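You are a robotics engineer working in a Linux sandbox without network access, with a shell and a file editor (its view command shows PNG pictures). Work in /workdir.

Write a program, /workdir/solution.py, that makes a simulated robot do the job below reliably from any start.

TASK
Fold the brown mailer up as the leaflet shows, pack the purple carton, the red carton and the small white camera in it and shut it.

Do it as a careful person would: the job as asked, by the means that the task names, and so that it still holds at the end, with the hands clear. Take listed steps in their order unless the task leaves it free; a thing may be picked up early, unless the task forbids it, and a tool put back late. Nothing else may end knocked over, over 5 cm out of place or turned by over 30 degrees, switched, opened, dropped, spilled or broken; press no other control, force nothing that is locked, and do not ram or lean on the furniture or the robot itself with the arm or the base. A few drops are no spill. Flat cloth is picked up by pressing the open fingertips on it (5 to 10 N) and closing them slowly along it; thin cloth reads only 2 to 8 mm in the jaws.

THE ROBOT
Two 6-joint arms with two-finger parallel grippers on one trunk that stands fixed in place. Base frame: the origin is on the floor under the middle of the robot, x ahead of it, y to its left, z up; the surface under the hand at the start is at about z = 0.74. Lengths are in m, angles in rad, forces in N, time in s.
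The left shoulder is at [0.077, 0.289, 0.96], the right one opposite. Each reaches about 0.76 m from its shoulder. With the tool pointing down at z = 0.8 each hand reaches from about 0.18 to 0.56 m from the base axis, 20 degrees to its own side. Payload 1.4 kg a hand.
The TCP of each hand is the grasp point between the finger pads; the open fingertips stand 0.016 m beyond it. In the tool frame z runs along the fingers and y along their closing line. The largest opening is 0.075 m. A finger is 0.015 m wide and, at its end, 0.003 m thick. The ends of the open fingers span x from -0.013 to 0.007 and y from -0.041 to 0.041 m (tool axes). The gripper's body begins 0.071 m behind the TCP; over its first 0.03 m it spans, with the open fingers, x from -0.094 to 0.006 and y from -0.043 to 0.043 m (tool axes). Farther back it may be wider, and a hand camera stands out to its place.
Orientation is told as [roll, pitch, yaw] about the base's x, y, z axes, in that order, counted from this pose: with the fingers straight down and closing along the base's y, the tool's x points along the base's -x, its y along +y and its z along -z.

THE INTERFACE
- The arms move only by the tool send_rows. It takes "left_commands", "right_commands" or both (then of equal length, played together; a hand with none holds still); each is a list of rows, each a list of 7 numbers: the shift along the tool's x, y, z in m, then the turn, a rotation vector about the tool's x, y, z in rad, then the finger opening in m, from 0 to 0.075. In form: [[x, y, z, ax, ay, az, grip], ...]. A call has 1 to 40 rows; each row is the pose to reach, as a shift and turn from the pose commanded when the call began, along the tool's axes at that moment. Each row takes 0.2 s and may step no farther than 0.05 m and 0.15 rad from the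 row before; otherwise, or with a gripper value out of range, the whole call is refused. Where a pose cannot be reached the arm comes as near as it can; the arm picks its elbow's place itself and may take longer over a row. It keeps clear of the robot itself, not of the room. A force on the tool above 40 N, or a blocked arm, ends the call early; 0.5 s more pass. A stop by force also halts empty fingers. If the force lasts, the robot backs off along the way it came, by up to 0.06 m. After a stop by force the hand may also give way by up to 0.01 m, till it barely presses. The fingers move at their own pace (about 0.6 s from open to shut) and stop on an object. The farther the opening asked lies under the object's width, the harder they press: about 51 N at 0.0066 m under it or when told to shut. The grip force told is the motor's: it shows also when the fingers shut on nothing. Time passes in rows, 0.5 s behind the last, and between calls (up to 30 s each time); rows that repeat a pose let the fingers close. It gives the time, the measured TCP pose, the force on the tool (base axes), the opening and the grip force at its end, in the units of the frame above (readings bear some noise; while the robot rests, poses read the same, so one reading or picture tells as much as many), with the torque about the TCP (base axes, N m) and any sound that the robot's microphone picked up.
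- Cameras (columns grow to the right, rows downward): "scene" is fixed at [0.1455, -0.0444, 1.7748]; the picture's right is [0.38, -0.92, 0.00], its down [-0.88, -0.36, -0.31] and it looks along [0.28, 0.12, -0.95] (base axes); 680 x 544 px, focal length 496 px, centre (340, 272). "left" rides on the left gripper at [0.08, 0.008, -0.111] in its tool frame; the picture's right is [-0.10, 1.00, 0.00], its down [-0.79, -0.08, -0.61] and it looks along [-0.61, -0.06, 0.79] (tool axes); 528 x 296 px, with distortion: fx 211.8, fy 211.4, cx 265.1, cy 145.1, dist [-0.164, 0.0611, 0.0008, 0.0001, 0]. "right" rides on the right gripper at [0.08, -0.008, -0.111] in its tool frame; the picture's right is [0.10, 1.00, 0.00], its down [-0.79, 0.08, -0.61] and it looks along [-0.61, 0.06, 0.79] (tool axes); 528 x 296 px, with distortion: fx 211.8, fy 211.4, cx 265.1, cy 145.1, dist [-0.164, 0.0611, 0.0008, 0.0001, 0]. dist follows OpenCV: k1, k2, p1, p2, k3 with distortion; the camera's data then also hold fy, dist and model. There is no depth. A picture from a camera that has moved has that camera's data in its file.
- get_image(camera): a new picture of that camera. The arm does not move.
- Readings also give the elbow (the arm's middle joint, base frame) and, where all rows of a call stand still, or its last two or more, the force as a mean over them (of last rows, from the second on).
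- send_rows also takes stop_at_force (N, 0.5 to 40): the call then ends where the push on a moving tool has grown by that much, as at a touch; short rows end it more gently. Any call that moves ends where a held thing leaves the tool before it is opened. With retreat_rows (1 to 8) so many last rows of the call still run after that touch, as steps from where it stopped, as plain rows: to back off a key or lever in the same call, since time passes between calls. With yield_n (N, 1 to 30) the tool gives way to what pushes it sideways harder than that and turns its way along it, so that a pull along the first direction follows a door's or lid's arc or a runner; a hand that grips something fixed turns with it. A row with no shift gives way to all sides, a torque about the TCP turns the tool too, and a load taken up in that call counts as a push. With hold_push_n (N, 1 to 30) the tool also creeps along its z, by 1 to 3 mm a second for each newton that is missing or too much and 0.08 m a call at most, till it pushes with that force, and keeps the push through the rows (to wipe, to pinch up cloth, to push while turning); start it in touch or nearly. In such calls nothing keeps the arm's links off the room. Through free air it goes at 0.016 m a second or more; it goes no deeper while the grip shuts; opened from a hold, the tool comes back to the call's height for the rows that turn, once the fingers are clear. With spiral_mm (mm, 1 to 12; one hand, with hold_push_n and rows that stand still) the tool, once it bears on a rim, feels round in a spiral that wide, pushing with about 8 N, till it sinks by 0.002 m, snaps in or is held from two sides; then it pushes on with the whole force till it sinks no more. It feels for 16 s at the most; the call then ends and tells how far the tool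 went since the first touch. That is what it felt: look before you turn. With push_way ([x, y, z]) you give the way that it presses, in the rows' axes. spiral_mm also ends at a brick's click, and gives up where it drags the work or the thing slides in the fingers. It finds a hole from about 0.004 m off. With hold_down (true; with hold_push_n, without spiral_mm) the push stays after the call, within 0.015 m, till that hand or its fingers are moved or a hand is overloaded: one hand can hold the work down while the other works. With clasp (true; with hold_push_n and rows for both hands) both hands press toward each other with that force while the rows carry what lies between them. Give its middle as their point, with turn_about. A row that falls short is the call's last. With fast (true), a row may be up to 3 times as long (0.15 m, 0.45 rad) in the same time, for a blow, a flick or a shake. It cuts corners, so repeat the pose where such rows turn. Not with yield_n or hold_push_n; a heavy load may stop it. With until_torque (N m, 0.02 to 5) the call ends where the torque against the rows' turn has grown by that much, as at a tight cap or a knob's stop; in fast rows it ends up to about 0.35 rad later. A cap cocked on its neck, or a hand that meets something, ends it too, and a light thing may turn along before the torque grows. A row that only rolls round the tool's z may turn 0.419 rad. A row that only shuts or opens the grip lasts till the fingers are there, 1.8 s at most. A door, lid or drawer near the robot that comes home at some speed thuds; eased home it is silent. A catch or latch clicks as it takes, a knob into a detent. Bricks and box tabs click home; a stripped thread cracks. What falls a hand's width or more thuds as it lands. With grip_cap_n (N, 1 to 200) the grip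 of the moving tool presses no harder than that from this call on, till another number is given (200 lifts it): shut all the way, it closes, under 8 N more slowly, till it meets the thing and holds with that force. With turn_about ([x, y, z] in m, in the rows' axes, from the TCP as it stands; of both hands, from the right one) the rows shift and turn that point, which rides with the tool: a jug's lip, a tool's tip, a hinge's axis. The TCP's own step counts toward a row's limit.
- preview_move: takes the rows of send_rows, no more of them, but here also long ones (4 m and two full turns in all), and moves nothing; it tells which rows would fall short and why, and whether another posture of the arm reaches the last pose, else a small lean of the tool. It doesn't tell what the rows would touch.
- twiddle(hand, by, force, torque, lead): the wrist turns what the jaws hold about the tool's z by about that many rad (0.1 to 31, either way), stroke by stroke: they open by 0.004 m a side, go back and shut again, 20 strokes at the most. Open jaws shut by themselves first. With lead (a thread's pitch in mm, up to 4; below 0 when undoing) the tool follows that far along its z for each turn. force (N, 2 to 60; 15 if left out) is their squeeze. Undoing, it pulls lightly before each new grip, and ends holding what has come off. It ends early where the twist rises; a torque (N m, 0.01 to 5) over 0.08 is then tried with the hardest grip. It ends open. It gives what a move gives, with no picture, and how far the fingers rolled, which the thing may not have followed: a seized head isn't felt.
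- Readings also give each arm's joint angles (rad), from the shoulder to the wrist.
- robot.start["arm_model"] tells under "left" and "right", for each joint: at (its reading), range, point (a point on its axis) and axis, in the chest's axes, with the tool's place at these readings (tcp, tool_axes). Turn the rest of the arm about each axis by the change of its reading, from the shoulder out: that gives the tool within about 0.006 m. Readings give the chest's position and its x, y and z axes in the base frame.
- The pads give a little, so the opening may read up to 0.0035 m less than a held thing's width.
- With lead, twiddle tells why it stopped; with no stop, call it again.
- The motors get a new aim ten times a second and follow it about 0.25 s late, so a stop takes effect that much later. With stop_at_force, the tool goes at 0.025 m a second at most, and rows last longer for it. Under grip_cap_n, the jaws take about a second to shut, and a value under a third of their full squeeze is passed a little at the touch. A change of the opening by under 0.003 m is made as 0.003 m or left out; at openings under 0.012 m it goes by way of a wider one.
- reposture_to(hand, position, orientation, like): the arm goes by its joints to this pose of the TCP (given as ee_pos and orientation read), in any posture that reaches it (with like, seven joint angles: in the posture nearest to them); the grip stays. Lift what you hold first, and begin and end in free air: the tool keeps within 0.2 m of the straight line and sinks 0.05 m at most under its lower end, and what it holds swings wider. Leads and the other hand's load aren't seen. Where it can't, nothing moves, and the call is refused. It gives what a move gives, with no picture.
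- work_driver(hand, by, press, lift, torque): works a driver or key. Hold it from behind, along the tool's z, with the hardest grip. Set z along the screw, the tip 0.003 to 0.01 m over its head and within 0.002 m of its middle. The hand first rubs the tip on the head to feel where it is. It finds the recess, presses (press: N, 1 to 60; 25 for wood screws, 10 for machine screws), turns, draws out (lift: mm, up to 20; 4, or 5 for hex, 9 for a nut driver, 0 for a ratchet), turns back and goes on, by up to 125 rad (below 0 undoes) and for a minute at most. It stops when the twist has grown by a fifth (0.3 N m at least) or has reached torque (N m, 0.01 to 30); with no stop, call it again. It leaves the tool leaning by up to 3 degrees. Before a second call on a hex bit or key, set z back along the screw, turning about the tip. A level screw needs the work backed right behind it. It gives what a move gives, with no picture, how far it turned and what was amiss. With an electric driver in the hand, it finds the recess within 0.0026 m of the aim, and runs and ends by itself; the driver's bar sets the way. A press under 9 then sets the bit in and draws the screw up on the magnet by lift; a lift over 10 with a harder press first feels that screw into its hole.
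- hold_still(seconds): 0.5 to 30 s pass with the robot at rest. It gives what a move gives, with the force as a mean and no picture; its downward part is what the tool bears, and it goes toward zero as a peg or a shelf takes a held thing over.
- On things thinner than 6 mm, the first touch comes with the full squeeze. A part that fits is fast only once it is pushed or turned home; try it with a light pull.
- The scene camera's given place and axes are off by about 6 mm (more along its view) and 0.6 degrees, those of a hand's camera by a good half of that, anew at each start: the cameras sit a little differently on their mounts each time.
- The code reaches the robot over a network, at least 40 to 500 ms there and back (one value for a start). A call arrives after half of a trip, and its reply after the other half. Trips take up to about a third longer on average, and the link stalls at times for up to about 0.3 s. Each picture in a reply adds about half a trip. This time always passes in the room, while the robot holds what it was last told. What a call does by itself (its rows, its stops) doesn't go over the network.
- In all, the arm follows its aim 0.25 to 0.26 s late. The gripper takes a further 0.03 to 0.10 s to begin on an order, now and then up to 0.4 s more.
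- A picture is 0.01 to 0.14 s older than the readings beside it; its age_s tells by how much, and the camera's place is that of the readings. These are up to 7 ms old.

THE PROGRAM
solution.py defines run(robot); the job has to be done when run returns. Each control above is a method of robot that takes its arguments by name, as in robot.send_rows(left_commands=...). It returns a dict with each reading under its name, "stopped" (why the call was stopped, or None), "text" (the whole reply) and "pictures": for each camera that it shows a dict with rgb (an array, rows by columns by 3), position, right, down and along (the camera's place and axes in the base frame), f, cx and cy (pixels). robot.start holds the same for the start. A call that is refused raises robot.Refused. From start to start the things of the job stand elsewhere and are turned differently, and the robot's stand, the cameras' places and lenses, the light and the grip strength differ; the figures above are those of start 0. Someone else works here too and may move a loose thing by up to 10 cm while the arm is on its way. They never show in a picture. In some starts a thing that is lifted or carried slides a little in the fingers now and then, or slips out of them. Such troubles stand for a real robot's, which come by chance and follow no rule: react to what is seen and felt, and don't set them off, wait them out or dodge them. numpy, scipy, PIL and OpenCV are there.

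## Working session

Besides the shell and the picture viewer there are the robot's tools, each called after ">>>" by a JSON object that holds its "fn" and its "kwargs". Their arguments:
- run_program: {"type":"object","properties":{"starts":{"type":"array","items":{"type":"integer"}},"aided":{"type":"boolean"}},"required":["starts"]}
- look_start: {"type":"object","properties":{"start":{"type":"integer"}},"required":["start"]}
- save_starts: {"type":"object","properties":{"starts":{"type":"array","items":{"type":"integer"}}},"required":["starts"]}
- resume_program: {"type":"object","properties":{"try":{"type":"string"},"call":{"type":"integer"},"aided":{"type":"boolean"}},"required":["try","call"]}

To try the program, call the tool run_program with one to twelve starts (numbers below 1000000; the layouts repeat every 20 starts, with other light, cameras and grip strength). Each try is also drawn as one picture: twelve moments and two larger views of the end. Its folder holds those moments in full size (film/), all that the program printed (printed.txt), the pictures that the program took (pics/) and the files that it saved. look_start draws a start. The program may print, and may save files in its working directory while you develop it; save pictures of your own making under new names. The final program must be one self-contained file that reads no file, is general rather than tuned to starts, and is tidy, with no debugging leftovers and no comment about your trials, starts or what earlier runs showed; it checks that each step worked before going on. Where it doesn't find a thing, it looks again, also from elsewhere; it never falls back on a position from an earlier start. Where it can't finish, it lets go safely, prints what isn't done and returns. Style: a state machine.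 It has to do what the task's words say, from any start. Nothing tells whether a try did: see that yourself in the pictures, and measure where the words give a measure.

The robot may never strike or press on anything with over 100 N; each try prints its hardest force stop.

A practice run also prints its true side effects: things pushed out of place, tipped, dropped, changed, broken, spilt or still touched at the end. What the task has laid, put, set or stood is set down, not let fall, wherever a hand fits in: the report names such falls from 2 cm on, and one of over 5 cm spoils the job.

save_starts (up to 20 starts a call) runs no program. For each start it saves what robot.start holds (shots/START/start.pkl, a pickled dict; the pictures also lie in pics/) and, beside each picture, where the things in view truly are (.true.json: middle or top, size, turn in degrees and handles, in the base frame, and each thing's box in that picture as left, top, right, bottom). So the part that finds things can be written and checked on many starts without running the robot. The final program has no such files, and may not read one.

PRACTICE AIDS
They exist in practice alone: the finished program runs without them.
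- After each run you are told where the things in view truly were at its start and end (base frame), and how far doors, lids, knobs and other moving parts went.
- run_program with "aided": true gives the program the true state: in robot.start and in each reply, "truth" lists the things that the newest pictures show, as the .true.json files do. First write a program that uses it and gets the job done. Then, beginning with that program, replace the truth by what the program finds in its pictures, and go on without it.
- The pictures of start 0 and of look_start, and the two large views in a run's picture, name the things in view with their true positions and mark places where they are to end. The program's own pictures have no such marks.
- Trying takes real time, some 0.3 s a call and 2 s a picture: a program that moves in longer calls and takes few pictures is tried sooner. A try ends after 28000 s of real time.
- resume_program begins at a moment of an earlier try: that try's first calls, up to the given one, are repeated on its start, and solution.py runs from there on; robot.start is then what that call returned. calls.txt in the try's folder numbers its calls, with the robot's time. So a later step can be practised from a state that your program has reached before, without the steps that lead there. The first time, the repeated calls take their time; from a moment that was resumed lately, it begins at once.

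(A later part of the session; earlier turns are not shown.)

```bash
cd /workdir && cat src/g_pack.py src/h_lid.py
```

```text
# ---------------------------------------------------------------- packing

SOFT = 9        # N of grip for the things
PITCH = 32      # the fingers' tilt while they hold a thing, which keeps the hand clear of the lid


BESIDE = Way((-30, 185, 118), (PITCH, 0, 0), 72)
SEEK = [Way((50, 185, 150), (25, 0, 0), 72), Way((20, 205, 150), (22, 0, -25), 72), BESIDE, Way((-50, 170, 150), (5, 10, 0), 72)]
HULL = np.array([(88, 0, -121, 24), (-20, 0, -70, 62), (-80, 0, -70, 56), (-44, 0, -170, 40), (-44, 0, -240, 48)]) * MM    # balls


def slanted(pitch, yaw):
    """The tool's angles with the jaws turned by yaw and the fingers pitched about their closing line."""
    return pitch * np.cos(yaw * DEG), -pitch * np.sin(yaw * DEG), yaw


class Packer(Folder):
    def glance(self, hand, thing, near=None):
        """Look for a thing from where the hand is, near a place or else anywhere outside the mailer. Returns its pose and match."""
        xs, ys = np.arange(0.2, 0.76, 0.004), self.box[1, 3] + hand.sign * np.arange(-0.04, 0.42, 0.004)
        points = grid(xs, ys)
        allowed = (np.abs(carry(inverse(self.box), points)[..., :2]) > (0.07, 0.11)).any(axis=-1)
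        if near is not None:
            allowed &= np.linalg.norm(points - near[:3, 3], axis=-1) < 0.04
        return search_thing(self.arms.look(hand.side), thing, xs, ys, allowed)

    def find(self, hand, thing):
        """The pose of a thing, from one clear view of it or from two that agree; None if it is not to be seen."""
        doubtful = []
        for way in SEEK:
            self.go({hand: [way]})
            place, match = self.glance(hand, thing)
            if match > 0.5:
                if match > 0.75 or any(apart(place, other) < 25 for other in doubtful):
                    return place
                doubtful.append(place)
        return None

    def still_there(self, hand, thing, place):
        """A closer look: the pose of a thing if it lies still near the given place, else None."""
        for _ in range(3):
            before, (place, match) = place, self.glance(hand, thing, place)
            if match < 0.5 or apart(before, place) > 40:
                return None
            if apart(before, place) < 8:
                return place
        return None

    def footprint(self, hand, thing, place):
        """Points round the foot of a thing, on the mailer and told for the left side, in mm."""
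        square = [(a, b) for a, b in product(np.linspace(-0.5, 0.5, 9), repeat=2) if max(abs(a), abs(b)) == 0.5]
        return carry(inverse(self.box) @ place, np.pad(square, ((0, 0), (0, 1))) * thing.size * MM) / MM * (1, hand.sign, 1)

    def has_room(self, hand, target, opening):
        """Whether the hand reaches a pose clear of the mailer, with its camera and open fingers over the lane that the blank took up."""
        balls = carry(target, HULL[:, :3])
        u, v, _ = carry(inverse(self.box), balls).T
        beside = np.hypot(np.maximum(np.abs(u) - 0.07, 0), np.maximum(np.abs(v) - 0.1, 0)) > HULL[:, 3]
        low = [(balls[0], 0.25, 0.115)]
        for way in (1, -1):
            low += [(carry(target, (0, way * opening / 2, 0)), 0.236 if opening else 1, 0.09), (carry(target, (0, way * 0.043, -0.071)), 0.255, 0.1)]
        in_lane = all(hand.sign * (point[1] - self.lane) < edge or point[2] > TABLE + height for point, edge, height in low)
        return beside.all() and in_lane and hand.reaches(target)

    def fits(self, hand, ways, frame):
        return all(self.has_room(hand, *way.within(frame, hand.sign)[:2]) for way in ways)

    def choose_grasp(self, hand, thing, place):
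        """The best grasp for which there is room, if there is one, and whether it suits packing."""
        options = product((0, 8, -8, 16, -16), (PITCH, PITCH + 6))
        for skew, pitch in sorted(options, key=lambda o: abs(o[0]) / 8 + (o[1] - PITCH) / 7):
            grasp = Way((0, 0, 2 + thing.size[2] / 4), slanted(pitch, skew), thing.size[1] + 22)
            if self.fits(hand, (grasp, grasp.back(65), grasp.back(90).up(30)), place):
                return grasp, abs(skew) <= 8
        return None, False

    def stage(self, hand):
        """Where beside the mailer a thing is laid for a better grasp."""
        return 60, max(170, 186 + hand.sign * (self.lane - self.box[1, 3]) / MM)

    def on_mailer(self, hand, place):
        return carry(inverse(self.box), place[:3, 3])[:2] / MM * (1, hand.sign)

    def drag(self, hand, thing, place, goal):
        """Draw a thing sideways and then lengthways to a goal beside the mailer, with the closed fingers on its top."""
        u, v = self.on_mailer(hand, place)
        options = product((0, 20, -20, 35, -35, 50, -50), (PITCH, 42, 52, 22), (0, thing.size[0] / 4))
        for yaw, pitch, short in sorted(options, key=lambda o: abs(o[0]) / 20 + abs(o[1] - PITCH) / 8 + o[2] / 6):
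            top = Way((u - short, v, thing.size[2] + 1), slanted(pitch, yaw))
            if self.fits(hand, (top, top.back(50).up(40)), self.box):
                break
        else:
            raise Trouble(f"the {thing.name} is out of reach")
        self.go({hand: [top.back(50).up(60), top.back(40).up(10)]}, grip_cap_n=200)
        now = self.still_there(hand, thing, place)
        if now is not None and np.linalg.norm(gap(place, now)[:2]) < 0.012:
            route = [top] + [Way((along - short, goal[1], top.tip[2]), slanted(pitch, 0)) for along in (u, goal[0])]
            route[1:] = [way if self.fits(hand, [way], self.box) else way._replace(angles=top.angles) for way in route[1:]]
            self.go({hand: [top.up(8), top, top._replace(push=-5 * UP)]}, 0.05)
            for start, end in zip(route, route[1:]):
                pull = np.subtract(end.tip, start.tip)
                push = 2.3 * pull / max(np.linalg.norm(pull), 10) - 5 * UP
                self.go({hand: [start._replace(push=push), end._replace(push=push)]}, 0.08)
            top = route[-1]
            self.go({hand: [top._replace(push=-5 * UP), top]}, 0.06)
        self.go({hand: [top.back(30).up(60)]})

    def take(self, hand, thing):
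        """Pick a thing up, with a second look from just above it. Returns the grasp, if it holds, and whether that suits packing."""
        place = self.find(hand, thing)
        if place is None:
            raise Trouble(f"the {thing.name} is not to be seen")
        grasp, suits = self.choose_grasp(hand, thing, place)
        if not grasp:
            self.drag(hand, thing, place, self.stage(hand))
            return None, False
        self.go({hand: [grasp.back(90).up(30), grasp.back(65)]}, frame=place)
        before, place = place, self.still_there(hand, thing, place)
        if place is None or apart(before, place) > 40 or not self.choose_grasp(hand, thing, place)[0]:
            self.go({hand: [grasp.back(90).up(30)]}, frame=before)
            return None, False
        grasp, suits = self.choose_grasp(hand, thing, place)
        self.go({hand: [grasp.back(40), grasp]}, 0.07, place)
        self.trace(hand, ['at'], grasp, 0)
        held = grasp._replace(opening=30)
        self.go({hand: [held]}, 0.06, place, grip_cap_n=SOFT, rest=4)
        self.trace(hand, ['shut'], grasp, 0)
        if not self.holds(hand, thing):
            self.go({hand: [grasp, grasp, grasp.back(90).up(30)]}, 0.12, place)
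            return None, False
        self.go({hand: [held.up(12)] + suits * [held.back(90).up(30)]}, 0.12, place, carrying=True)
        return held, suits

    @staticmethod
    def holds(hand, thing):
        return -5 < hand.width / MM - thing.size[1] < 14

    def set_down(self, hand, spot, opening):
        self.go({hand: [spot, spot._replace(push=-3 * UP)]}, 0.04)
        self.trace(hand, ['down'], spot, 0)
        free = spot._replace(opening=opening)
        self.go({hand: [spot, free, free]}, 0.06)
        return free

    def lay_nearer(self, hand, held):
        spot = held._replace(tip=np.add(held.tip, (*self.stage(hand), 0)))
        self.go({hand: [spot.up(12)]}, 0.12, carrying=True)
        self.go({hand: [self.set_down(hand, spot, 72).back(30).up(90)]})

    def put_in(self, hand, thing, held):
        """Carry the held thing in between the wings and set it down."""
        spot = held._replace(tip=(7, 32, held.tip[2] + thing.floor), angles=(np.hypot(*held.angles[:2]), 0, 0))
        route = [(-50, 175, 114), (-50, 14, 112), (2, 16, 102), (7, 20, 66), (7, 32, 52)]
        self.go({hand: [spot._replace(tip=tip) for tip in route]}, 0.15, carrying=True)
        self.trace(hand, ['over'], spot, 0)
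        free = self.set_down(hand, spot, thing.size[1] + 8)
        self.go({hand: [free._replace(tip=tip) for tip in route[::-1]]}, 0.15)

    def lies_inside(self, hand, thing):
        """Whether a thing's colour covers enough of the part of the mailer's inside that shows from the front."""
        self.go({hand: [FROM_FRONT]})
        view = self.arms.look(hand.side)
        self.go({hand: [LOOK]})
        ground = grid(np.arange(0.34, 0.6, 0.01), self.box[1, 3] + np.arange(-0.26, 0.26, 0.01))
        inside = carry(self.box, np.array(list(product(range(0, 52, 2), range(-80, 81, 2), [thing.floor + thing.size[2]]))) * MM)
        area = 4 * sample(likeness(view, thing, ground), view.project(inside)).sum()
        self.log('inside', area)
        return area > 1200

    def pack(self, thing):
        hand = self.arms.hands[thing.side]
        for _ in range(8):
            held, suits = self.take(hand, thing)
            print('held', held and np.round(held.angles), suits)
            if suits:
                return self.put_in(hand, thing, held)
            if held:
                self.lay_nearer(hand, held)
        raise Trouble(f"the {thing.name} cannot be picked up")


# ---------------------------------------------------------------- the lid

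def face(name, point, **angles):
    """A point on a panel's outer face in mm, and the direction that folds the panel further."""
    frame = panel_frames(np.eye(4), {key.replace("_", " "): angle for key, angle in {"back": 90, **angles}.items()})[name]
    return carry(frame, np.array([*point, 0]) * MM) / MM, frame[:3, 2]


# The tuck flap's way into the mailer: the lid's angle and its own, the fingers' pitch and opening, and both torques in N mm.
TUCK = np.array([(2, 0, 2, 0, 60, 0), (4, 20, 24, 0, 100, 220), (4, 40, 44, 0, 100, 220), (3, 60, 63, 0, 90, 220), (2, 78, 80, 0, 80, 220),
                 (6, 88, 74, 28, 150, 200), (12, 98, 66, 38, 220, 200), (19, 106, 58, 38, 230, 200), (27, 113, 52, 38, 230, 200),
                 (35, 120, 48, 38, 230, 200), (43, 125, 48, 38, 230, 200), (50, 122, 50, 0, 230, 140), (57, 119, 53, 0, 230, 120),
                 (64, 116, 56, 0, 230, 110)])
PINCHED = 4     # up to this step the flap lies between the jaws


class Closer(Packer):
    def hold_wall(self, hand, force=200):
        """Pinch a side wall near the front and press the mailer to the table by it."""
        across = Way((-8, 100, 54), (52, 0, 0), 34)
        self.go({hand: [across._replace(tip=(-20, 110, 125), angles=(35, 0, 0)), across._replace(tip=(-12, 100, 86))]})
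        self.go({hand: [across]}, 0.08)
        pinch = across._replace(opening=10, grip=0)
        self.pinch(hand, pinch, force)
        self.hold(hand, pinch._replace(push=-5 * UP))

    def bring(self, hand, place):
        """Slide the folded mailer to a place by one of its side walls."""
        self.hold_wall(hand, 20)
        eased = self.pinned[1]._replace(push=-1 * UP)
        self.go({hand: [eased]}, 0.06)
        self.box = place
        self.go({hand: [eased]}, 0.06, rest=2)
        self.leave_wall(hand)

    def leave_wall(self, hand):
        here = Way(self.where(hand), (52, 0, 0), 30)
        self.go({hand: [here._replace(opening=10, grip=0)]}, 0.1)
        self.go({hand: [here, here._replace(tip=(-14, 100, 90)), here._replace(tip=(-20, 150, 115), angles=(35, 10, 0))]}, 0.12)

    def fold_wing(self, hand, last=170):
        """Fold a wing flat against the lid with a fingertip, so that it springs back to about a right angle."""

        def way(angle, extra=0.0):
            lean = np.interp(angle, (0, 20, 90, 140), (0, 6, 0, -8))
            point, onward = face("left wing", (132.5 + 50, 92 + 43), lid=lean, left_wing=angle)
            tilt = [np.interp(angle, (0, 90, 130, 170), values) for values in ((15, 22, 45, 52), (45, 42, 25, 15))]
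            force = resistance(max(angle, 0), 111) / 43 * (angle > 0) + extra
            return Way(point - 5 * onward, (*tilt, 0), push=force * onward), onward

        behind = way(-15)[0]
        self.go({hand: [behind._replace(tip=(0, 200, 130), angles=(15, 30, 0)), behind._replace(tip=(80, 195, 140))]})
        self.settle(hand, behind)
        self.drive(hand, way, np.linspace(10, last, 12), rigid=True)
        self.work(hand, [way(last, -0.5)[0]], 0.08, rigid=True, rest=10)
        self.note("over*")
        back = [way(angle)[0]._replace(push=(0, 0, 0)) for angle in (150, 125, 100, 75)]
        self.work(hand, back + [back[-1]._replace(tip=(-10, 170, 135), angles=(25, 20, 0))], 0.14)

    @staticmethod
    def on_lid(angle, force=0.0, clear=0.0):
        """A fingertip on the lid's outer face, and the direction that shuts the lid."""
        point, onward = face("lid", (132.5 + 62, 45), lid=angle)
        return Way(point + (3, 0, 2) - clear * onward, (3, 48, 0), push=force * onward), onward

    def tuck_in(self, hand, other):
        """Turn the tuck flap down between the jaws, then push it in with one fingertip while the other hand leans the lid."""
        v = -32     # in line with the other hand, or the two pushes would turn the mailer

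        def ways(step, radius, extras=(0, 0)):
            lid, tuck, pitch, opening, lid_torque, tuck_torque = (np.interp(step, range(len(TUCK)), column) for column in TUCK.T)
            angles = (0, 45, -90, pitch)
            point, onward = face("tuck", (252 + radius, v), lid=lid, tuck=tuck)
            if step > PINCHED:
                force = tuck_torque / radius + extras[0]
                rest = lid_torque - force * (radius + 119.5 * np.cos(tuck * DEG))
                point -= np.interp(lid + tuck - pitch, (0, 70), (0, 4.5)) * onward
                return (Way(point, angles, opening, 1, force * onward), onward), self.on_lid(lid, max(rest, 0) / 62 + extras[1])
            lever = np.cross(point - on_panel("lid", (252, v), back=90, lid=lid), OUT)
            push = (lid_torque - tuck_torque) / 120 * face("lid", (252, 0), lid=lid)[1] - 4 * UP
            pinch = Way(point + onward * CARD / 2, angles, push=push, twist=(push @ lever - tuck_torque) * OUT)
            return (pinch, 0 * UP), (self.on_lid(lid, 0, 4)[0], 0 * UP)

        pinch = ways(0, 44)[0][0]._replace(push=(0, 0, 0), twist=(0, 0, 0))
        astride = pinch._replace(opening=56)
        self.go({hand: [((-10, 170, 190), (15, 25, -45), 56), astride._replace(tip=(50, 150, 255)), astride._replace(tip=(55, v + 35, 270))],
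                 other: [((20, 190, 125), (20, 25, 0)), ((105, 170, 160), (8, 40, 0)), self.on_lid(-10, 0, 12)[0]]}, grip_cap_n=200)
        self.go({hand: [astride], other: [self.on_lid(-4, 0, 7)[0]]}, 0.08)
        self.go({hand: [pinch] * 4})
        self.trace(hand, ['pinch'], pinch, 0)
        radius, extras = self.where(hand)[2] - on_panel("lid", (252, 0), back=90)[2], np.zeros(2)
        for first in range(0, len(TUCK) - 1):
            halfway, (work, lean) = ways(first + 0.5, radius, extras), ways(first + 1, radius, extras)
            self.go({hand: [halfway[0][0], work[0]], other: [halfway[1][0], lean[0]]}, 0.06)
            lags = np.array([(work[0].tip - self.where(hand, 1)) @ work[1], (lean[0].tip - self.where(other)) @ lean[1]])
            extras = np.clip(extras + (0.08, 0.15) * np.clip(lags, -12, 15), -2, 4)
            self.trace(hand, [first + 1], work[0], extras[0])
            if first > 3: self.trace(other, [first + 1], lean[0], extras[1])
        self.note("in*")
        last = work[0]._replace(push=(0, 0, 0))
        self.go({hand: [last, last._replace(tip=last.tip + (-25, 0, 18))], other: [self.on_lid(65, 4)[0]]}, 0.06)
        self.note("free*")
        self.press_lid(other, 70)

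    def press_lid(self, hand, first):
        """Press the lid home with a fingertip that is at it or just above it."""
        for angle in np.linspace(first, 92, 4):
            self.go({hand: [self.on_lid(angle, 6)[0]]}, 0.04)
            self.trace(hand, [angle], self.on_lid(angle)[0], 0)
        self.go({hand: [self.on_lid(92, 9)[0]]}, 0.04, rest=5)
        self.note("home*")
        self.go({hand: [self.on_lid(90)[0], self.on_lid(90)[0].up(70)]}, 0.06, rest=10)
        self.note("end*")
```

```bash
cd /workdir && cat src/i_job.py dev/dbg.py dev/go.py
```

```text
# ---------------------------------------------------------------- the job

SHUTTING = on_table(0.4, -0.005, 0)


class Job(Closer):
    """The states of the job. Each one acts, checks what came of it and returns the state that follows."""

    def __init__(self, robot):
        super().__init__(robot)
        self.worker = self.holder = self.place = None
        self.waiting = list(THINGS)

    def swap(self):
        self.worker, self.holder = self.holder, self.worker

    def nearer_first(self):
        """The hands, beginning with the one that reaches its back ear more easily."""
        return sorted(self.both, key=lambda hand: np.linalg.norm(carry(self.box, (0.114, 0.1 * hand.sign, 0)) - hand.chain.points[0]))

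    def angle(self, panel):
        """The angle at which a panel of the working hand's side was last seen."""
        return self.angles.get(f"{self.worker.side} {panel}", 0)

    def check(self, panel, *also):
        """Look at the mailer with the working hand, and return the angle of a panel."""
        name = panel if panel in PANELS else f"{self.worker.side} {panel}"
        self.see(self.worker, name, also=also)
        return self.angles[name]

    def locate(self):
        """find the flat mailer"""
        for hand in self.both:
            self.arms.anchor(hand)
        self.box = None
        self.go({hand: [OVERVIEWS[self.attempt % len(OVERVIEWS)]] for hand in self.both}, frame=ROOM)
        sightings = self.sight()
        if len(sightings) < 2:
            return self.locate
        self.box = calibrate(self.both, sightings, blank_in(sightings[0]))
        self.go({self.left: [((380, 60, 160), (22, 0, 0), 75)], self.right: [((380, 150, 160), (22, 0, 0), 75)]},
                frame=on_table(0, self.box[1, 3], 0))
        ahead = self.sight()
        if len(ahead) < 2 or max(apart(self.box, blank_in(sighting)) for sighting in ahead) > 25:
            return self.locate
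        self.box = calibrate(self.both, sightings + ahead, self.box)
        for view, place, _ in sightings + ahead:
            view.place = self.box @ place
        left, right = (free_beside(view, self.box) for view, *_ in sightings)
        self.log('free', left / MM, right / MM)
        self.lane = self.box[1, 3] + np.clip((left - right) / 2 + 0.004, -0.025, 0.025)     # what stands on the right is the taller
        self.place = choose_place(ahead[0][0], self.box, self.lane)
        return self.square

    def square(self):
        """draw the flat mailer to where both hands can work on it"""
        self.go({hand: [self.towing().up(90)] for hand in self.both})
        sightings = self.sight()
        if not sightings:
            return self.locate
        before, self.box = self.box, blank_in(min(sightings, key=lambda sighting: np.trace(sighting[2])))
        self.log('square', gap(self.box, self.place)[[0, 1, 5]] * (1000, 1000, 57.3))
        if apart(before, self.box) > 35:
            return self.square
        if apart(self.box, self.place) < 6 + 1.5 * self.attempt:
            return self.survey
        target = self.box @ nudge(1.15 * gap(self.box, self.place))     # the fingertips creep over the card
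        if abs(gap(self.box, self.place)[5]) > 3 * DEG:     # the lid only goes ahead once it is lined up
            target[0, 3] = min(self.box[0, 3] + 0.02, self.place[0, 3] - 0.04)
        self.slide(target)
        return self.square

    def survey(self):
        """calibrate the hands on the flat mailer"""
        sightings, frame = [], self.box
        for way in SURVEY:
            self.go({hand: [way] for hand in self.both}, frame=frame)
            sightings += self.sight()
            if {view.hand for view, *_ in sightings} != set(self.both):
                return self.locate
            self.box = calibrate(self.both, sightings, self.box)
        agreeing = [sighting for sighting in sightings if apart(self.box, blank_in(sighting)) < 8]
        self.log('misfit', [round(apart(self.box, blank_in(sighting))) for sighting in sightings], 'off', apart(self.box, self.place))
        if len(agreeing) < 9:
            return self.survey
        self.box = calibrate(self.both, agreeing, self.box)
        if apart(self.box, self.place) > 25:
            return self.square
        self.lane += self.box[1, 3] - frame[1, 3]
        self.worker, self.holder = self.nearer_first()
        self.pin(self.holder, PIN_FLAT)
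        if self.see(self.worker) > 15:
            self.unpin(self.pinned)
            self.pinned = None
            return self.square
        return self.crease_side

    def crease_side(self):
        """break in the crease of a side flap while there is room for it"""
        self.go({self.worker: [((-10, 245, 90), (24, 7, 0), 75, 1)]})
        raised = self.prise(self.worker, self.side_flap(self.worker))
        self.angles[self.worker.side + " inner"] = 14 * raised
        self.see(self.worker)
        if not raised:
            return self.crease_side
        return self.front_ear if "front" in self.angles else self.front_wall

    def front_wall(self):
        """stand the front wall up"""
        turning = Way((-80, 120, 130), (15, 15, -50), 30)
        self.go({self.worker: [turning, ((-110, 105, 90), (4, 16, -90), 75, -1)]})
        if self.angles.get("front", 0) > 8 or self.prise(self.worker, FRONT_WALL):
            self.turn_over(self.worker, FRONT_WALL, 138, 10)
        self.go({self.worker: [turning]})
        return self.front_ear if self.check("front", FROM_SIDE) > 70 else self.front_wall

    def front_ear(self):
        """fold a front ear in"""
        self.go({self.worker: [((-70, 145, 120), (6, 0, 0), 36)]})
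        self.fold_front_ear(self.worker, 168 + 5 * self.attempt)
        return self.make_room if self.check("front ear") > 86 else self.front_ear

    def make_room(self):
        """push the things away from the edge of a back ear"""
        hand = self.worker
        for thing in THINGS:
            if thing.side == hand.side:
                place = self.find(hand, thing)
                if place is None:
                    continue
                rim = self.footprint(hand, thing, place)
                inner = rim[np.abs(rim[:, 0] - 95) < 30, 1].min(initial=999)
                self.log(thing.name, 'inner edge', inner)
                if inner < 184:
                    self.drag(hand, thing, place, self.on_mailer(hand, place) + (0, 191 - inner))
                    return self.make_room
        return self.back_ear

    def back_ear(self):
        """fold a back ear in"""
        self.go({self.worker: [((20, 160, 120), (15, 7, 0), 50, 1), ((80, 165, 90), (20, 7, 0), 50, 1)]})
        for _ in range(1 + self.attempt if self.angle("back ear") < 8 else 0):
            self.flick(self.worker, BACK_EAR)
        self.turn_over(self.worker, BACK_EAR, 170, 3.5)
        if self.check("back ear") < 86:
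            return self.back_ear
        return self.back_wall if self.holder.side + " back ear" in self.angles else self.change_hands

    def change_hands(self):
        """hold the mailer with the other hand"""
        self.swap()
        self.pin(self.holder, PIN_EARS)
        self.see(self.worker)
        return self.crease_side

    def back_wall(self):
        """stand the back wall up"""
        self.swap()
        self.pin(self.holder, PIN_WALLS)
        self.see(self.worker)
        self.go({self.worker: [((95, 110, 110), (16, 0, 0), 36)]})
        held = self.raise_back_wall(self.worker)
        self.unpin(self.pinned)
        self.pinned = (self.worker, held, self.box)
        self.swap()
        self.angles["lid"] = 0
        if self.check("back", FROM_SIDE) < 82:
            raise Trouble("the back wall has slipped out of the fingers")
        return self.clamp

    def clamp(self):
        """set the front wall upright and hold both walls by their ears"""
        held = self.pinned[1]
        self.hold(self.worker, self.clamp_ears(self.worker))
        self.leave_ear(self.holder, held)
        self.swap()
        self.see(self.worker, "front", "back", self.worker.side + " front ear", self.worker.side + " back ear", also=[FROM_SIDE])
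        if min(self.angles["front"], self.angles["back"]) < 84:
            raise Trouble("the front and back walls do not stay upright")
        return self.side_up

    def side_up(self):
        """raise a side flap"""
        self.go({self.worker: [((-10, 160, 120), (24, 7, 0), 60, 1), ((-10, 245, 90), (24, 7, 0), 60, 1)]})
        self.lift_side(self.worker)
        self.note("lifted")
        return self.side_over

    def side_over(self):
        """roll a side wall over the ears and lock it"""
        clicks = self.arms.clicks
        self.roll_side(self.worker)
        self.note("rolled*")
        holding = self.lock_side(self.worker, clicks, ease=self.holder.side + " outer" not in self.angles)
        self.angles.update({f"{self.worker.side} {panel}": 90 for panel in ("outer", "top", "inner")})
        angles = self.pinned[1].angles
        self.hold(self.worker, holding)
        self.let_go(self.holder, angles)
        self.swap()
        self.see(self.worker)
        if self.angle("outer") < 80:
            return self.side_up
        return self.move_out

    def move_out(self):
        """move the folded mailer to where there is room to fill and shut it"""
        hand, hold, frame = self.pinned
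        eased = hold._replace(push=-2 * UP, twist=(0, 0, 0))
        self.go({hand: [eased]}, 0.06, frame)
        self.box = on_table(0.405, np.clip(-0.005, self.lane - 0.02, self.lane + 0.02), 0)
        self.go({hand: [eased]}, 0.05, rest=2)
        self.let_go(hand, hold.angles)
        self.see(hand)
        return self.wing

    def wing(self):
        """fold a wing of the lid"""
        self.hold_wall(self.holder)
        self.see(self.worker)
        self.fold_wing(self.worker, 170 + 3 * self.attempt)
        self.leave_wall(self.holder)
        if self.check("wing", FROM_FRONT) < 85:
            return self.wing
        self.swap()
        return self.wing if self.angle("wing") < 85 else self.fill

    def fill(self):
        """pack the things"""
        thing = self.waiting[0]
        self.go({hand: [BESIDE] for hand in self.both})
        self.pack(thing)
        self.see(self.arms.hands[thing.side])
        if self.lies_inside(self.arms.hands[thing.side], thing):
            self.waiting.pop(0)
        return self.fill if self.waiting else self.centre

    def centre(self):
        """bring the mailer to where both hands reach its lid"""
        if apart(self.box, SHUTTING) < 24:
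            return self.shut
        hand = self.left if self.box[1, 3] > 0 else self.right
        self.go({hand: [BESIDE] for hand in self.both})
        self.bring(hand, SHUTTING)
        self.see(hand)
        return self.centre

    def shut(self):
        """shut the lid"""
        self.worker, self.holder = self.both
        self.go({hand: [BESIDE] for hand in self.both})
        self.tuck_in(self.worker, self.holder)
        self.angles.update(lid=90, tuck=90)
        return self.inspect

    def inspect(self):
        """keep the lid shut"""
        self.go({hand: [LOOK] for hand in self.both})
        lid = self.check("lid", FROM_SIDE)
        if lid > max(88 - 2 * self.attempt, 84):
            return None
        if lid < 62:
            self.angles["tuck"] = 45
            return self.centre
        self.go({self.holder: [self.on_lid(lid)[0].up(60), self.on_lid(lid, 0, 10)[0]]})
        self.press_lid(self.holder, lid)
        return self.inspect

    def run(self, state=None):
        state, visits = state or self.locate, Counter()
        while state:
            key = (state, self.worker, len(self.waiting))
            self.attempt = visits[key]
            visits[key] += 1
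            if self.attempt > 7:
                raise Trouble(f"it has not been possible to {state.__doc__}")
            self.enter(state)
            state = state()

    def enter(self, state):
        pass


# ---------------------------------------------------------------- development only
import builtins, pickle, time
np.set_printoptions(precision=4, suppress=True, linewidth=200)
_LOG = open('out.txt', 'w')
def print(*a): builtins.print(*a, file=_LOG, flush=True)
def tool(az, tilt, yaw):
    return rot(np.array([np.sin(az * DEG), -np.cos(az * DEG), 0]) * tilt * DEG) @ rot_z(yaw * DEG) @ DOWN
VIEWS = ((170, 25), (90, 10)); QUIET = False; TRACE = False
RESUME = None
class Counted:
    def __init__(s, robot): s._r = robot; s.n = 0; s.start = robot.start; s.Refused = robot.Refused
    def __getattr__(s, k):
        f = getattr(s._r, k)
        def call(**a): s.n += 1; return f(**a)
        return call
class Dev(Job):
    def __init__(s, robot):
        s.rep = type(robot).__name__ == 'Rep'; s.tr = {}; s.tbox = None; s.at = None
        if not s.rep: robot = Counted(robot)
        if RESUME and not s.rep: robot.start = dict(robot.start, **RESUME['start']); robot.n = RESUME['n']
        super().__init__(robot); s.robot = robot; s.arms.log = lambda *w: print('   **' if w[0] == 'STOP' else '   ~', *w); s.moves = []
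        if RESUME and not s.rep:
            s.at = RESUME['name']; s.__dict__.update(RESUME['cell'])
            for h in s.both: h.__dict__.update(RESUME[h.side]); h.push = np.r_[h.push, 0, 0, 0][:6]
            if isinstance(getattr(s, 'pinned', None), tuple): s.pinned = (s.arms.hands[s.pinned[0]], Way(*s.pinned[1]), s.pinned[2])
    def ck(s, name):
        if s.rep: return
        plain = lambda v: isinstance(v, (np.ndarray, dict, float, int, str, type(None)))
        st = dict(name=name, n=s.robot.n, start={k: v for k, v in {**s.robot.start, **s.arms.reply}.items() if k not in ('pictures', 'text')}, cell={k: v for k, v in s.__dict__.items() if plain(v) and k not in ('at', 'rep')})
        if getattr(s, 'pinned', None): st['cell']['pinned'] = (s.pinned[0].side, tuple(s.pinned[1]), s.pinned[2])
        for h in s.both: st[h.side] = {k: v for k, v in h.__dict__.items() if plain(v)}
        pickle.dump(st, open(f'ck_{name}.pkl', 'wb')); print('CK', name, s.robot.n, 't=%.0f' % s.arms.reply['t'])
    def begin(s):
        if s.rep: s.box = s.robot.base()
        else:
            s.survey(); s.truth('left', 'right'); s.tbox = s.truebox(); s.box0 = s.box
    def truebox(s):
        m = s.tr['brown mailer']; yaw = (m['yaw'] + 90) * DEG
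        return on_table(*m['centre'][:2], yaw)
    def refresh(s):
        if s.rep: B = s.robot.base(); s.box = on_table(B[0, 3], B[1, 3], rotvec(B[:3, :3])[2])
        else: s.box = s.box0 @ inverse(s.tbox) @ s.truebox()
    def truth(s, *cams, tag='', views=()):
        if s.rep:
            print(tag, s.robot.report())
            if views: s.robot.snap(*views, tag=tag)
            s.tr = {k: dict(now=v) for k, v in s.robot.angles().items()}; return s.tr
        seen = {}
        for c in cams or ('scene', 'left', 'right'):
            r = s.robot.get_image(camera=c)
            for t in r.get('truth') or []: seen[t['name'].replace('brown mailer ', '')] = t
        sh = lambda n: n.replace('left ', 'l').replace('right ', 'r').replace('front ear', 'FE').replace('back ear', 'BE')
        m = seen.get('brown mailer', {})
        if tag or s.changed(seen): print(tag, '   box', m.get('centre'), m.get('yaw'), m.get('tilt'), ' '.join('%s=%.0f' % (sh(k), t['now']) for k, t in seen.items() if abs(t.get('now', 0) - s.tr.get(k, {}).get('now', 0)) >= 1))
        s.tr.update(seen); return s.tr
    def note(s, tag):
        if s.rep and QUIET and tag[:4] != 'rest': return
        s.truth(tag=tag, views=VIEWS if '*' in tag else ())
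    def go(s, ways, speed=0.2, frame=None, say=False, **opts):
        st = super().go(ways, speed, frame, **opts); r = s.arms.reply; f = s.box if frame is None or isinstance(frame, dict) else frame
        extra = {k: v for k, v in r.items() if not (k.startswith(('left_', 'right_', 'chest', 'left joints', 'right joints')) or k in ('text', 't', 'truth', 'pictures', 'stopped', 'stops so far') or not v)}
        if 'heard' in extra: print('   heard', extra['heard'])
        s.moves += [(getattr(s.robot, 'n', 0), getattr(s, 'state', ''), h.side, speed, h.aim, h.heading, h.push, h.joints, h.force) for h in ways]
        return st
    def trace(s, h, steps, w, extra):
        if TRACE: print('   ', steps[-1] if isinstance(steps[-1], str) else round(float(steps[-1]), 1), 'err', np.round(s.where(h, w[3]) - w[0], 1), 'x%.1f w%.1f F%.0f' % (extra, h.width * 1000, h.force[2]), s.tab(h) if np.isclose(w[1][0],42) and w[0][2]<23 else s.news())
    def tab(s, h):
        s.live(); T=s.tr
        if s.rep or h.side+' wall top' not in T: return ''
        t,i,o=(T[h.side+' '+n]['now'] for n in ('wall top','inner wall','outer wall')); return 'T%.1f v%.1f' % (t,103.5+71*np.cos(o*DEG)+7*np.cos((o+t)*DEG)+71.5*np.cos((o+t+i)*DEG))
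    def dump(s, *names):
        B = inverse(s.truebox())
        for n in names:
            t = s.tr[n]; print('     ', n, np.round(carry(B, t['centre']) * 1000, 1), {k: v for k, v in t.items() if k not in ('name', 'box', 'centre')})
    def changed(s, seen): return any(abs(t.get('now', 0) - s.tr.get(k, {}).get('now', 0)) >= 1 for k, t in seen.items())
    def tip(s, h, finger=0): return np.round(carry(inverse(s.box) @ h.pose, [0, h.sign * finger * h.width / 2, .016]) * 1000 * [1, h.sign, 1], 1)
    def news(s):
        if s.rep: return s.robot.report()
        now = dict(x.split('=') for x in s.live().replace('lid wing', 'W').replace('l top','lT').replace('r top','rT').replace('left', 'l').split(' ') if '=' in x); m = s.tr.get('brown mailer', {}); now['box'] = '%s,%s,%s' % (m['centre'][0], m['centre'][1], m['yaw']) if m else ''
        old = getattr(s, 'old', {}); s.old = {**old, **now}
        return ' '.join(f'{k}={v}' for k, v in now.items() if old.get(k) != v)
    def live(s):
        if s.rep: return s.robot.report()
        sh = lambda n: n.replace('brown mailer ', '').replace('left ', 'l').replace('right ', 'r').replace('front ear', 'FE').replace('back ear', 'BE').replace(' wall top', 'T').replace('wall top', 'T').replace(' wall', '')
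        T = s.arms.reply.get('truth') or []; m = [t for t in T if t['name'] == 'brown mailer']
        for t in T: s.tr[t['name'].replace('brown mailer ', '')] = t
        return ' '.join('%s=%.0f' % (sh(t['name']), t['now']) for t in T if abs(t.get('now', 0)) >= 1) + ''.join(' box %s %s t%s' % (t['centre'], t['yaw'], t['tilt']) for t in m)
    def mv(s, h, pts, speed=.1, tag='', **o):
        st = Cell.go(s, {h: pts}, speed, **o); w = Way(*pts[-1])
        print(tag, np.round(w[0]), 'err', np.round(s.tip(h, w[3]) - w[0], 1), 'F', h.force * [1, h.sign, 1], 'w%.0f' % (h.width * 1000), s.live(), (st or '')[:90], *[v for k, v in s.arms.reply.items() if 'sound' in k or 'heard' in k]); return st


# aided driver: the job with the truth in place of see() and find(); records pictures
TRACE=True; VIEWS=((200,35),); STOP=None; FROM=None; MORE=True; LAYOUT=None; CHEAT=True
SETUP=dict(box=(.402,.002,0))
def tname(n): return {'front':'front wall','back':'back wall'}.get(n) or n
class Go(Dev):
    looks=[]; state=''
    def log(s,*w): print('   .',*[round(float(x),1) if isinstance(x,(float,np.floating)) else x for x in w])
    def note(s,tag):
        if s.rep: return Dev.note(s,tag)
        print('  ',tag,s.news())
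    def go(s,ways,*a,**k):
        try: return Dev.go(s,ways,*a,**k)
        finally:
            m=[t for t in s.arms.reply.get('truth') or [] if t['name']=='brown mailer']
            if m:
                now=np.r_[np.array(m[0]['centre'][:2])*1000,m[0]['yaw']*2.]; old=getattr(s,'lastbox',now); s.lastbox=now
                if np.abs(now-old).max()>=5 and s.state not in ('square','move_out','centre'): print('   >> box jumped',np.round(now-old),'call',s.robot.n,*[s.tip(h) for h in s.both])
    def shoot(s,hand,tag,names=()):
        r=s.robot.get_image(camera=hand.side); T={t['name'].replace('brown mailer ',''):t for t in r.get('truth') or []}; s.tr.update(T)
        plain=lambda h:{k:(v.copy() if isinstance(v,np.ndarray) else v) for k,v in h.__dict__.items() if k!='chain'}
        s.looks.append(dict(n=s.robot.n,cam=hand.side,tag=tag,state=s.state,names=names,hands={h.side:plain(h) for h in s.both},truth=dict(s.tr),seen=list(T),box=s.box,angles=dict(s.angles),box0=getattr(s,'box0',None),tbox=s.tbox))
        pickle.dump((s.robot.start['arm_model'],s.looks),open('looks.pkl','wb'))
        return View(r['pictures'][hand.side],hand)
    def tangle(s,n):
        if s.rep: return 90 if s.state=='clamp' else s.robot.angles()[n]
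        for k,t in s.tr.items():
            if k.replace(' lid wing',' wing').replace(' wall','').replace(' flap','').replace(' strip','')==n: return t['now']
        print('NO TRUTH',n,list(s.tr)); return 0
    def __init__(s,robot):
        Dev.__init__(s,robot); s.tag=('sight',())
        if not s.rep: s.arms.look=lambda cam:s.shoot(s.arms.hands[cam],*s.tag)
    def seen(s):
        return s.box0@inverse(s.tbox)@s.truebox()
    def see(s,hand,*names,also=()):
        if s.rep:
            s.go({hand:[LOOK,*also,LOOK]}); s.refresh()
            for n in names: s.angles[n]=s.tangle(n)
            return 0
        s.tag=('see',names); moved=Job.see(s,hand,*names,also=also); s.tag=('sight',())
        if s.tr: print('  see',hand.side,{n:'%.0f/%.0f'%(s.angles[n],s.tangle(n)) for n in names},'moved %.0f err'%moved,np.round(gap(s.seen(),s.box)[[0,1,5]]*[1000,1000,57.3],1),s.news())
        else: print('  see',hand.side,{n:'%.0f'%s.angles[n] for n in names},'moved %.0f'%moved)
        return moved
    def glance(s,hand,thing,near=None):
        if s.rep: b=s.robot.d.body(thing.name); return on_table(*b.xpos[:2],rotvec(b.xmat.reshape(3,3))[2]),1
        s.tag=('find',(thing.name,)); p,q=Job.glance(s,hand,thing,near); s.tag=('sight',()); t=s.tr.get(thing.name); e=''
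        if t and p is not None: e=np.round(gap(s.box0@inverse(s.tbox)@on_table(*t['centre'][:2],((t['yaw']+180)%180-90)*DEG),p)[[0,1,5]]*[1000,1000,57.3])
        print('  glance',thing.name[:3],'q%d'%(100*q),p is not None and np.round(s.on_mailer(hand,p)),'err',e); return p,q
    def make_room(s): return s.back_ear if s.rep else Job.make_room(s)
    def locate(s):
        if s.rep: s.box=s.robot.base(); s.lane=s.box[1,3]; s.place=s.box; return s.survey
        n=Job.locate(s)
        if n==s.square and s.tr: m=s.tr['brown mailer']; print('  box',s.box[:2,3],rotvec(s.box[:3,:3])[2]/DEG,'true',m['centre'],m['yaw']+90,'place',s.place[:2,3],rotvec(s.place[:3,:3])[2]/DEG)
        return n
    def survey(s):
        if s.rep:
            for w in SURVEY: s.go({h:[w] for h in s.both})
            s.worker,s.holder=s.nearer_first()
            s.pin(s.holder,PIN_FLAT); return s.crease_side
        pin=s.pin
        def first(*a):
            if s.tr: s.tbox=s.truebox(); s.box0=s.box; print('  belief err',gap(s.tbox,s.box)[[0,1,5]]*[1000,1000,57.3])
            pin(*a)
        s.pin=first; n=Job.survey(s); del s.pin
        return n
    def enter(s,state):
        name=state.__name__; s.state=name; side=s.worker.side[0] if s.worker else ''
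        tag=f'{name}_{side}{len(s.waiting) if name=="fill" else ""}{s.attempt or ""}'
        if s.rep: print('--',tag,s.robot.report())
        else: s.who=dict(worker=s.worker and s.worker.side,waiting=len(s.waiting),clicks=s.arms.clicks); s.ck(tag)
        if STOP and tag.startswith(STOP): raise StopIteration
BOXED={'front':90,'back':90,'front ear':90,'back ear':90,'outer':90,'top':90,'inner':90}
def run(robot):
    c=Go(robot); state=None
    if c.at:
        state=getattr(c,c.state); c.waiting=THINGS[3-c.who['waiting']:]
        if c.who['worker']: c.worker=c.arms.hands[c.who['worker']]; c.holder=[h for h in c.both if h is not c.worker][0]
        for h in c.both:
            if not h.push.any(): c.arms.anchor(h,h.command)
    if FROM:
        c.box=c.robot.base(); c.lane=c.box[1,3]; c.worker,c.holder=c.both; c.angles={n:a for n,a in c.robot.angles().items() if a}; c.go({h:[LOOK] for h in c.both}); state=getattr(c,FROM)
    try: c.run(state); print('DONE',c.news()); builtins.print('DONE')
    except StopIteration: pass
    except Trouble as e: print('TROUBLE',c.state,e,c.news()); builtins.print('TROUBLE',c.state,e)
    except Exception: import traceback; print('TROUBLE',traceback.format_exc()); builtins.print('BUG',traceback.format_exc()[-150:])
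    finally: pickle.dump(c.moves,open('moves.pkl','wb'))
```

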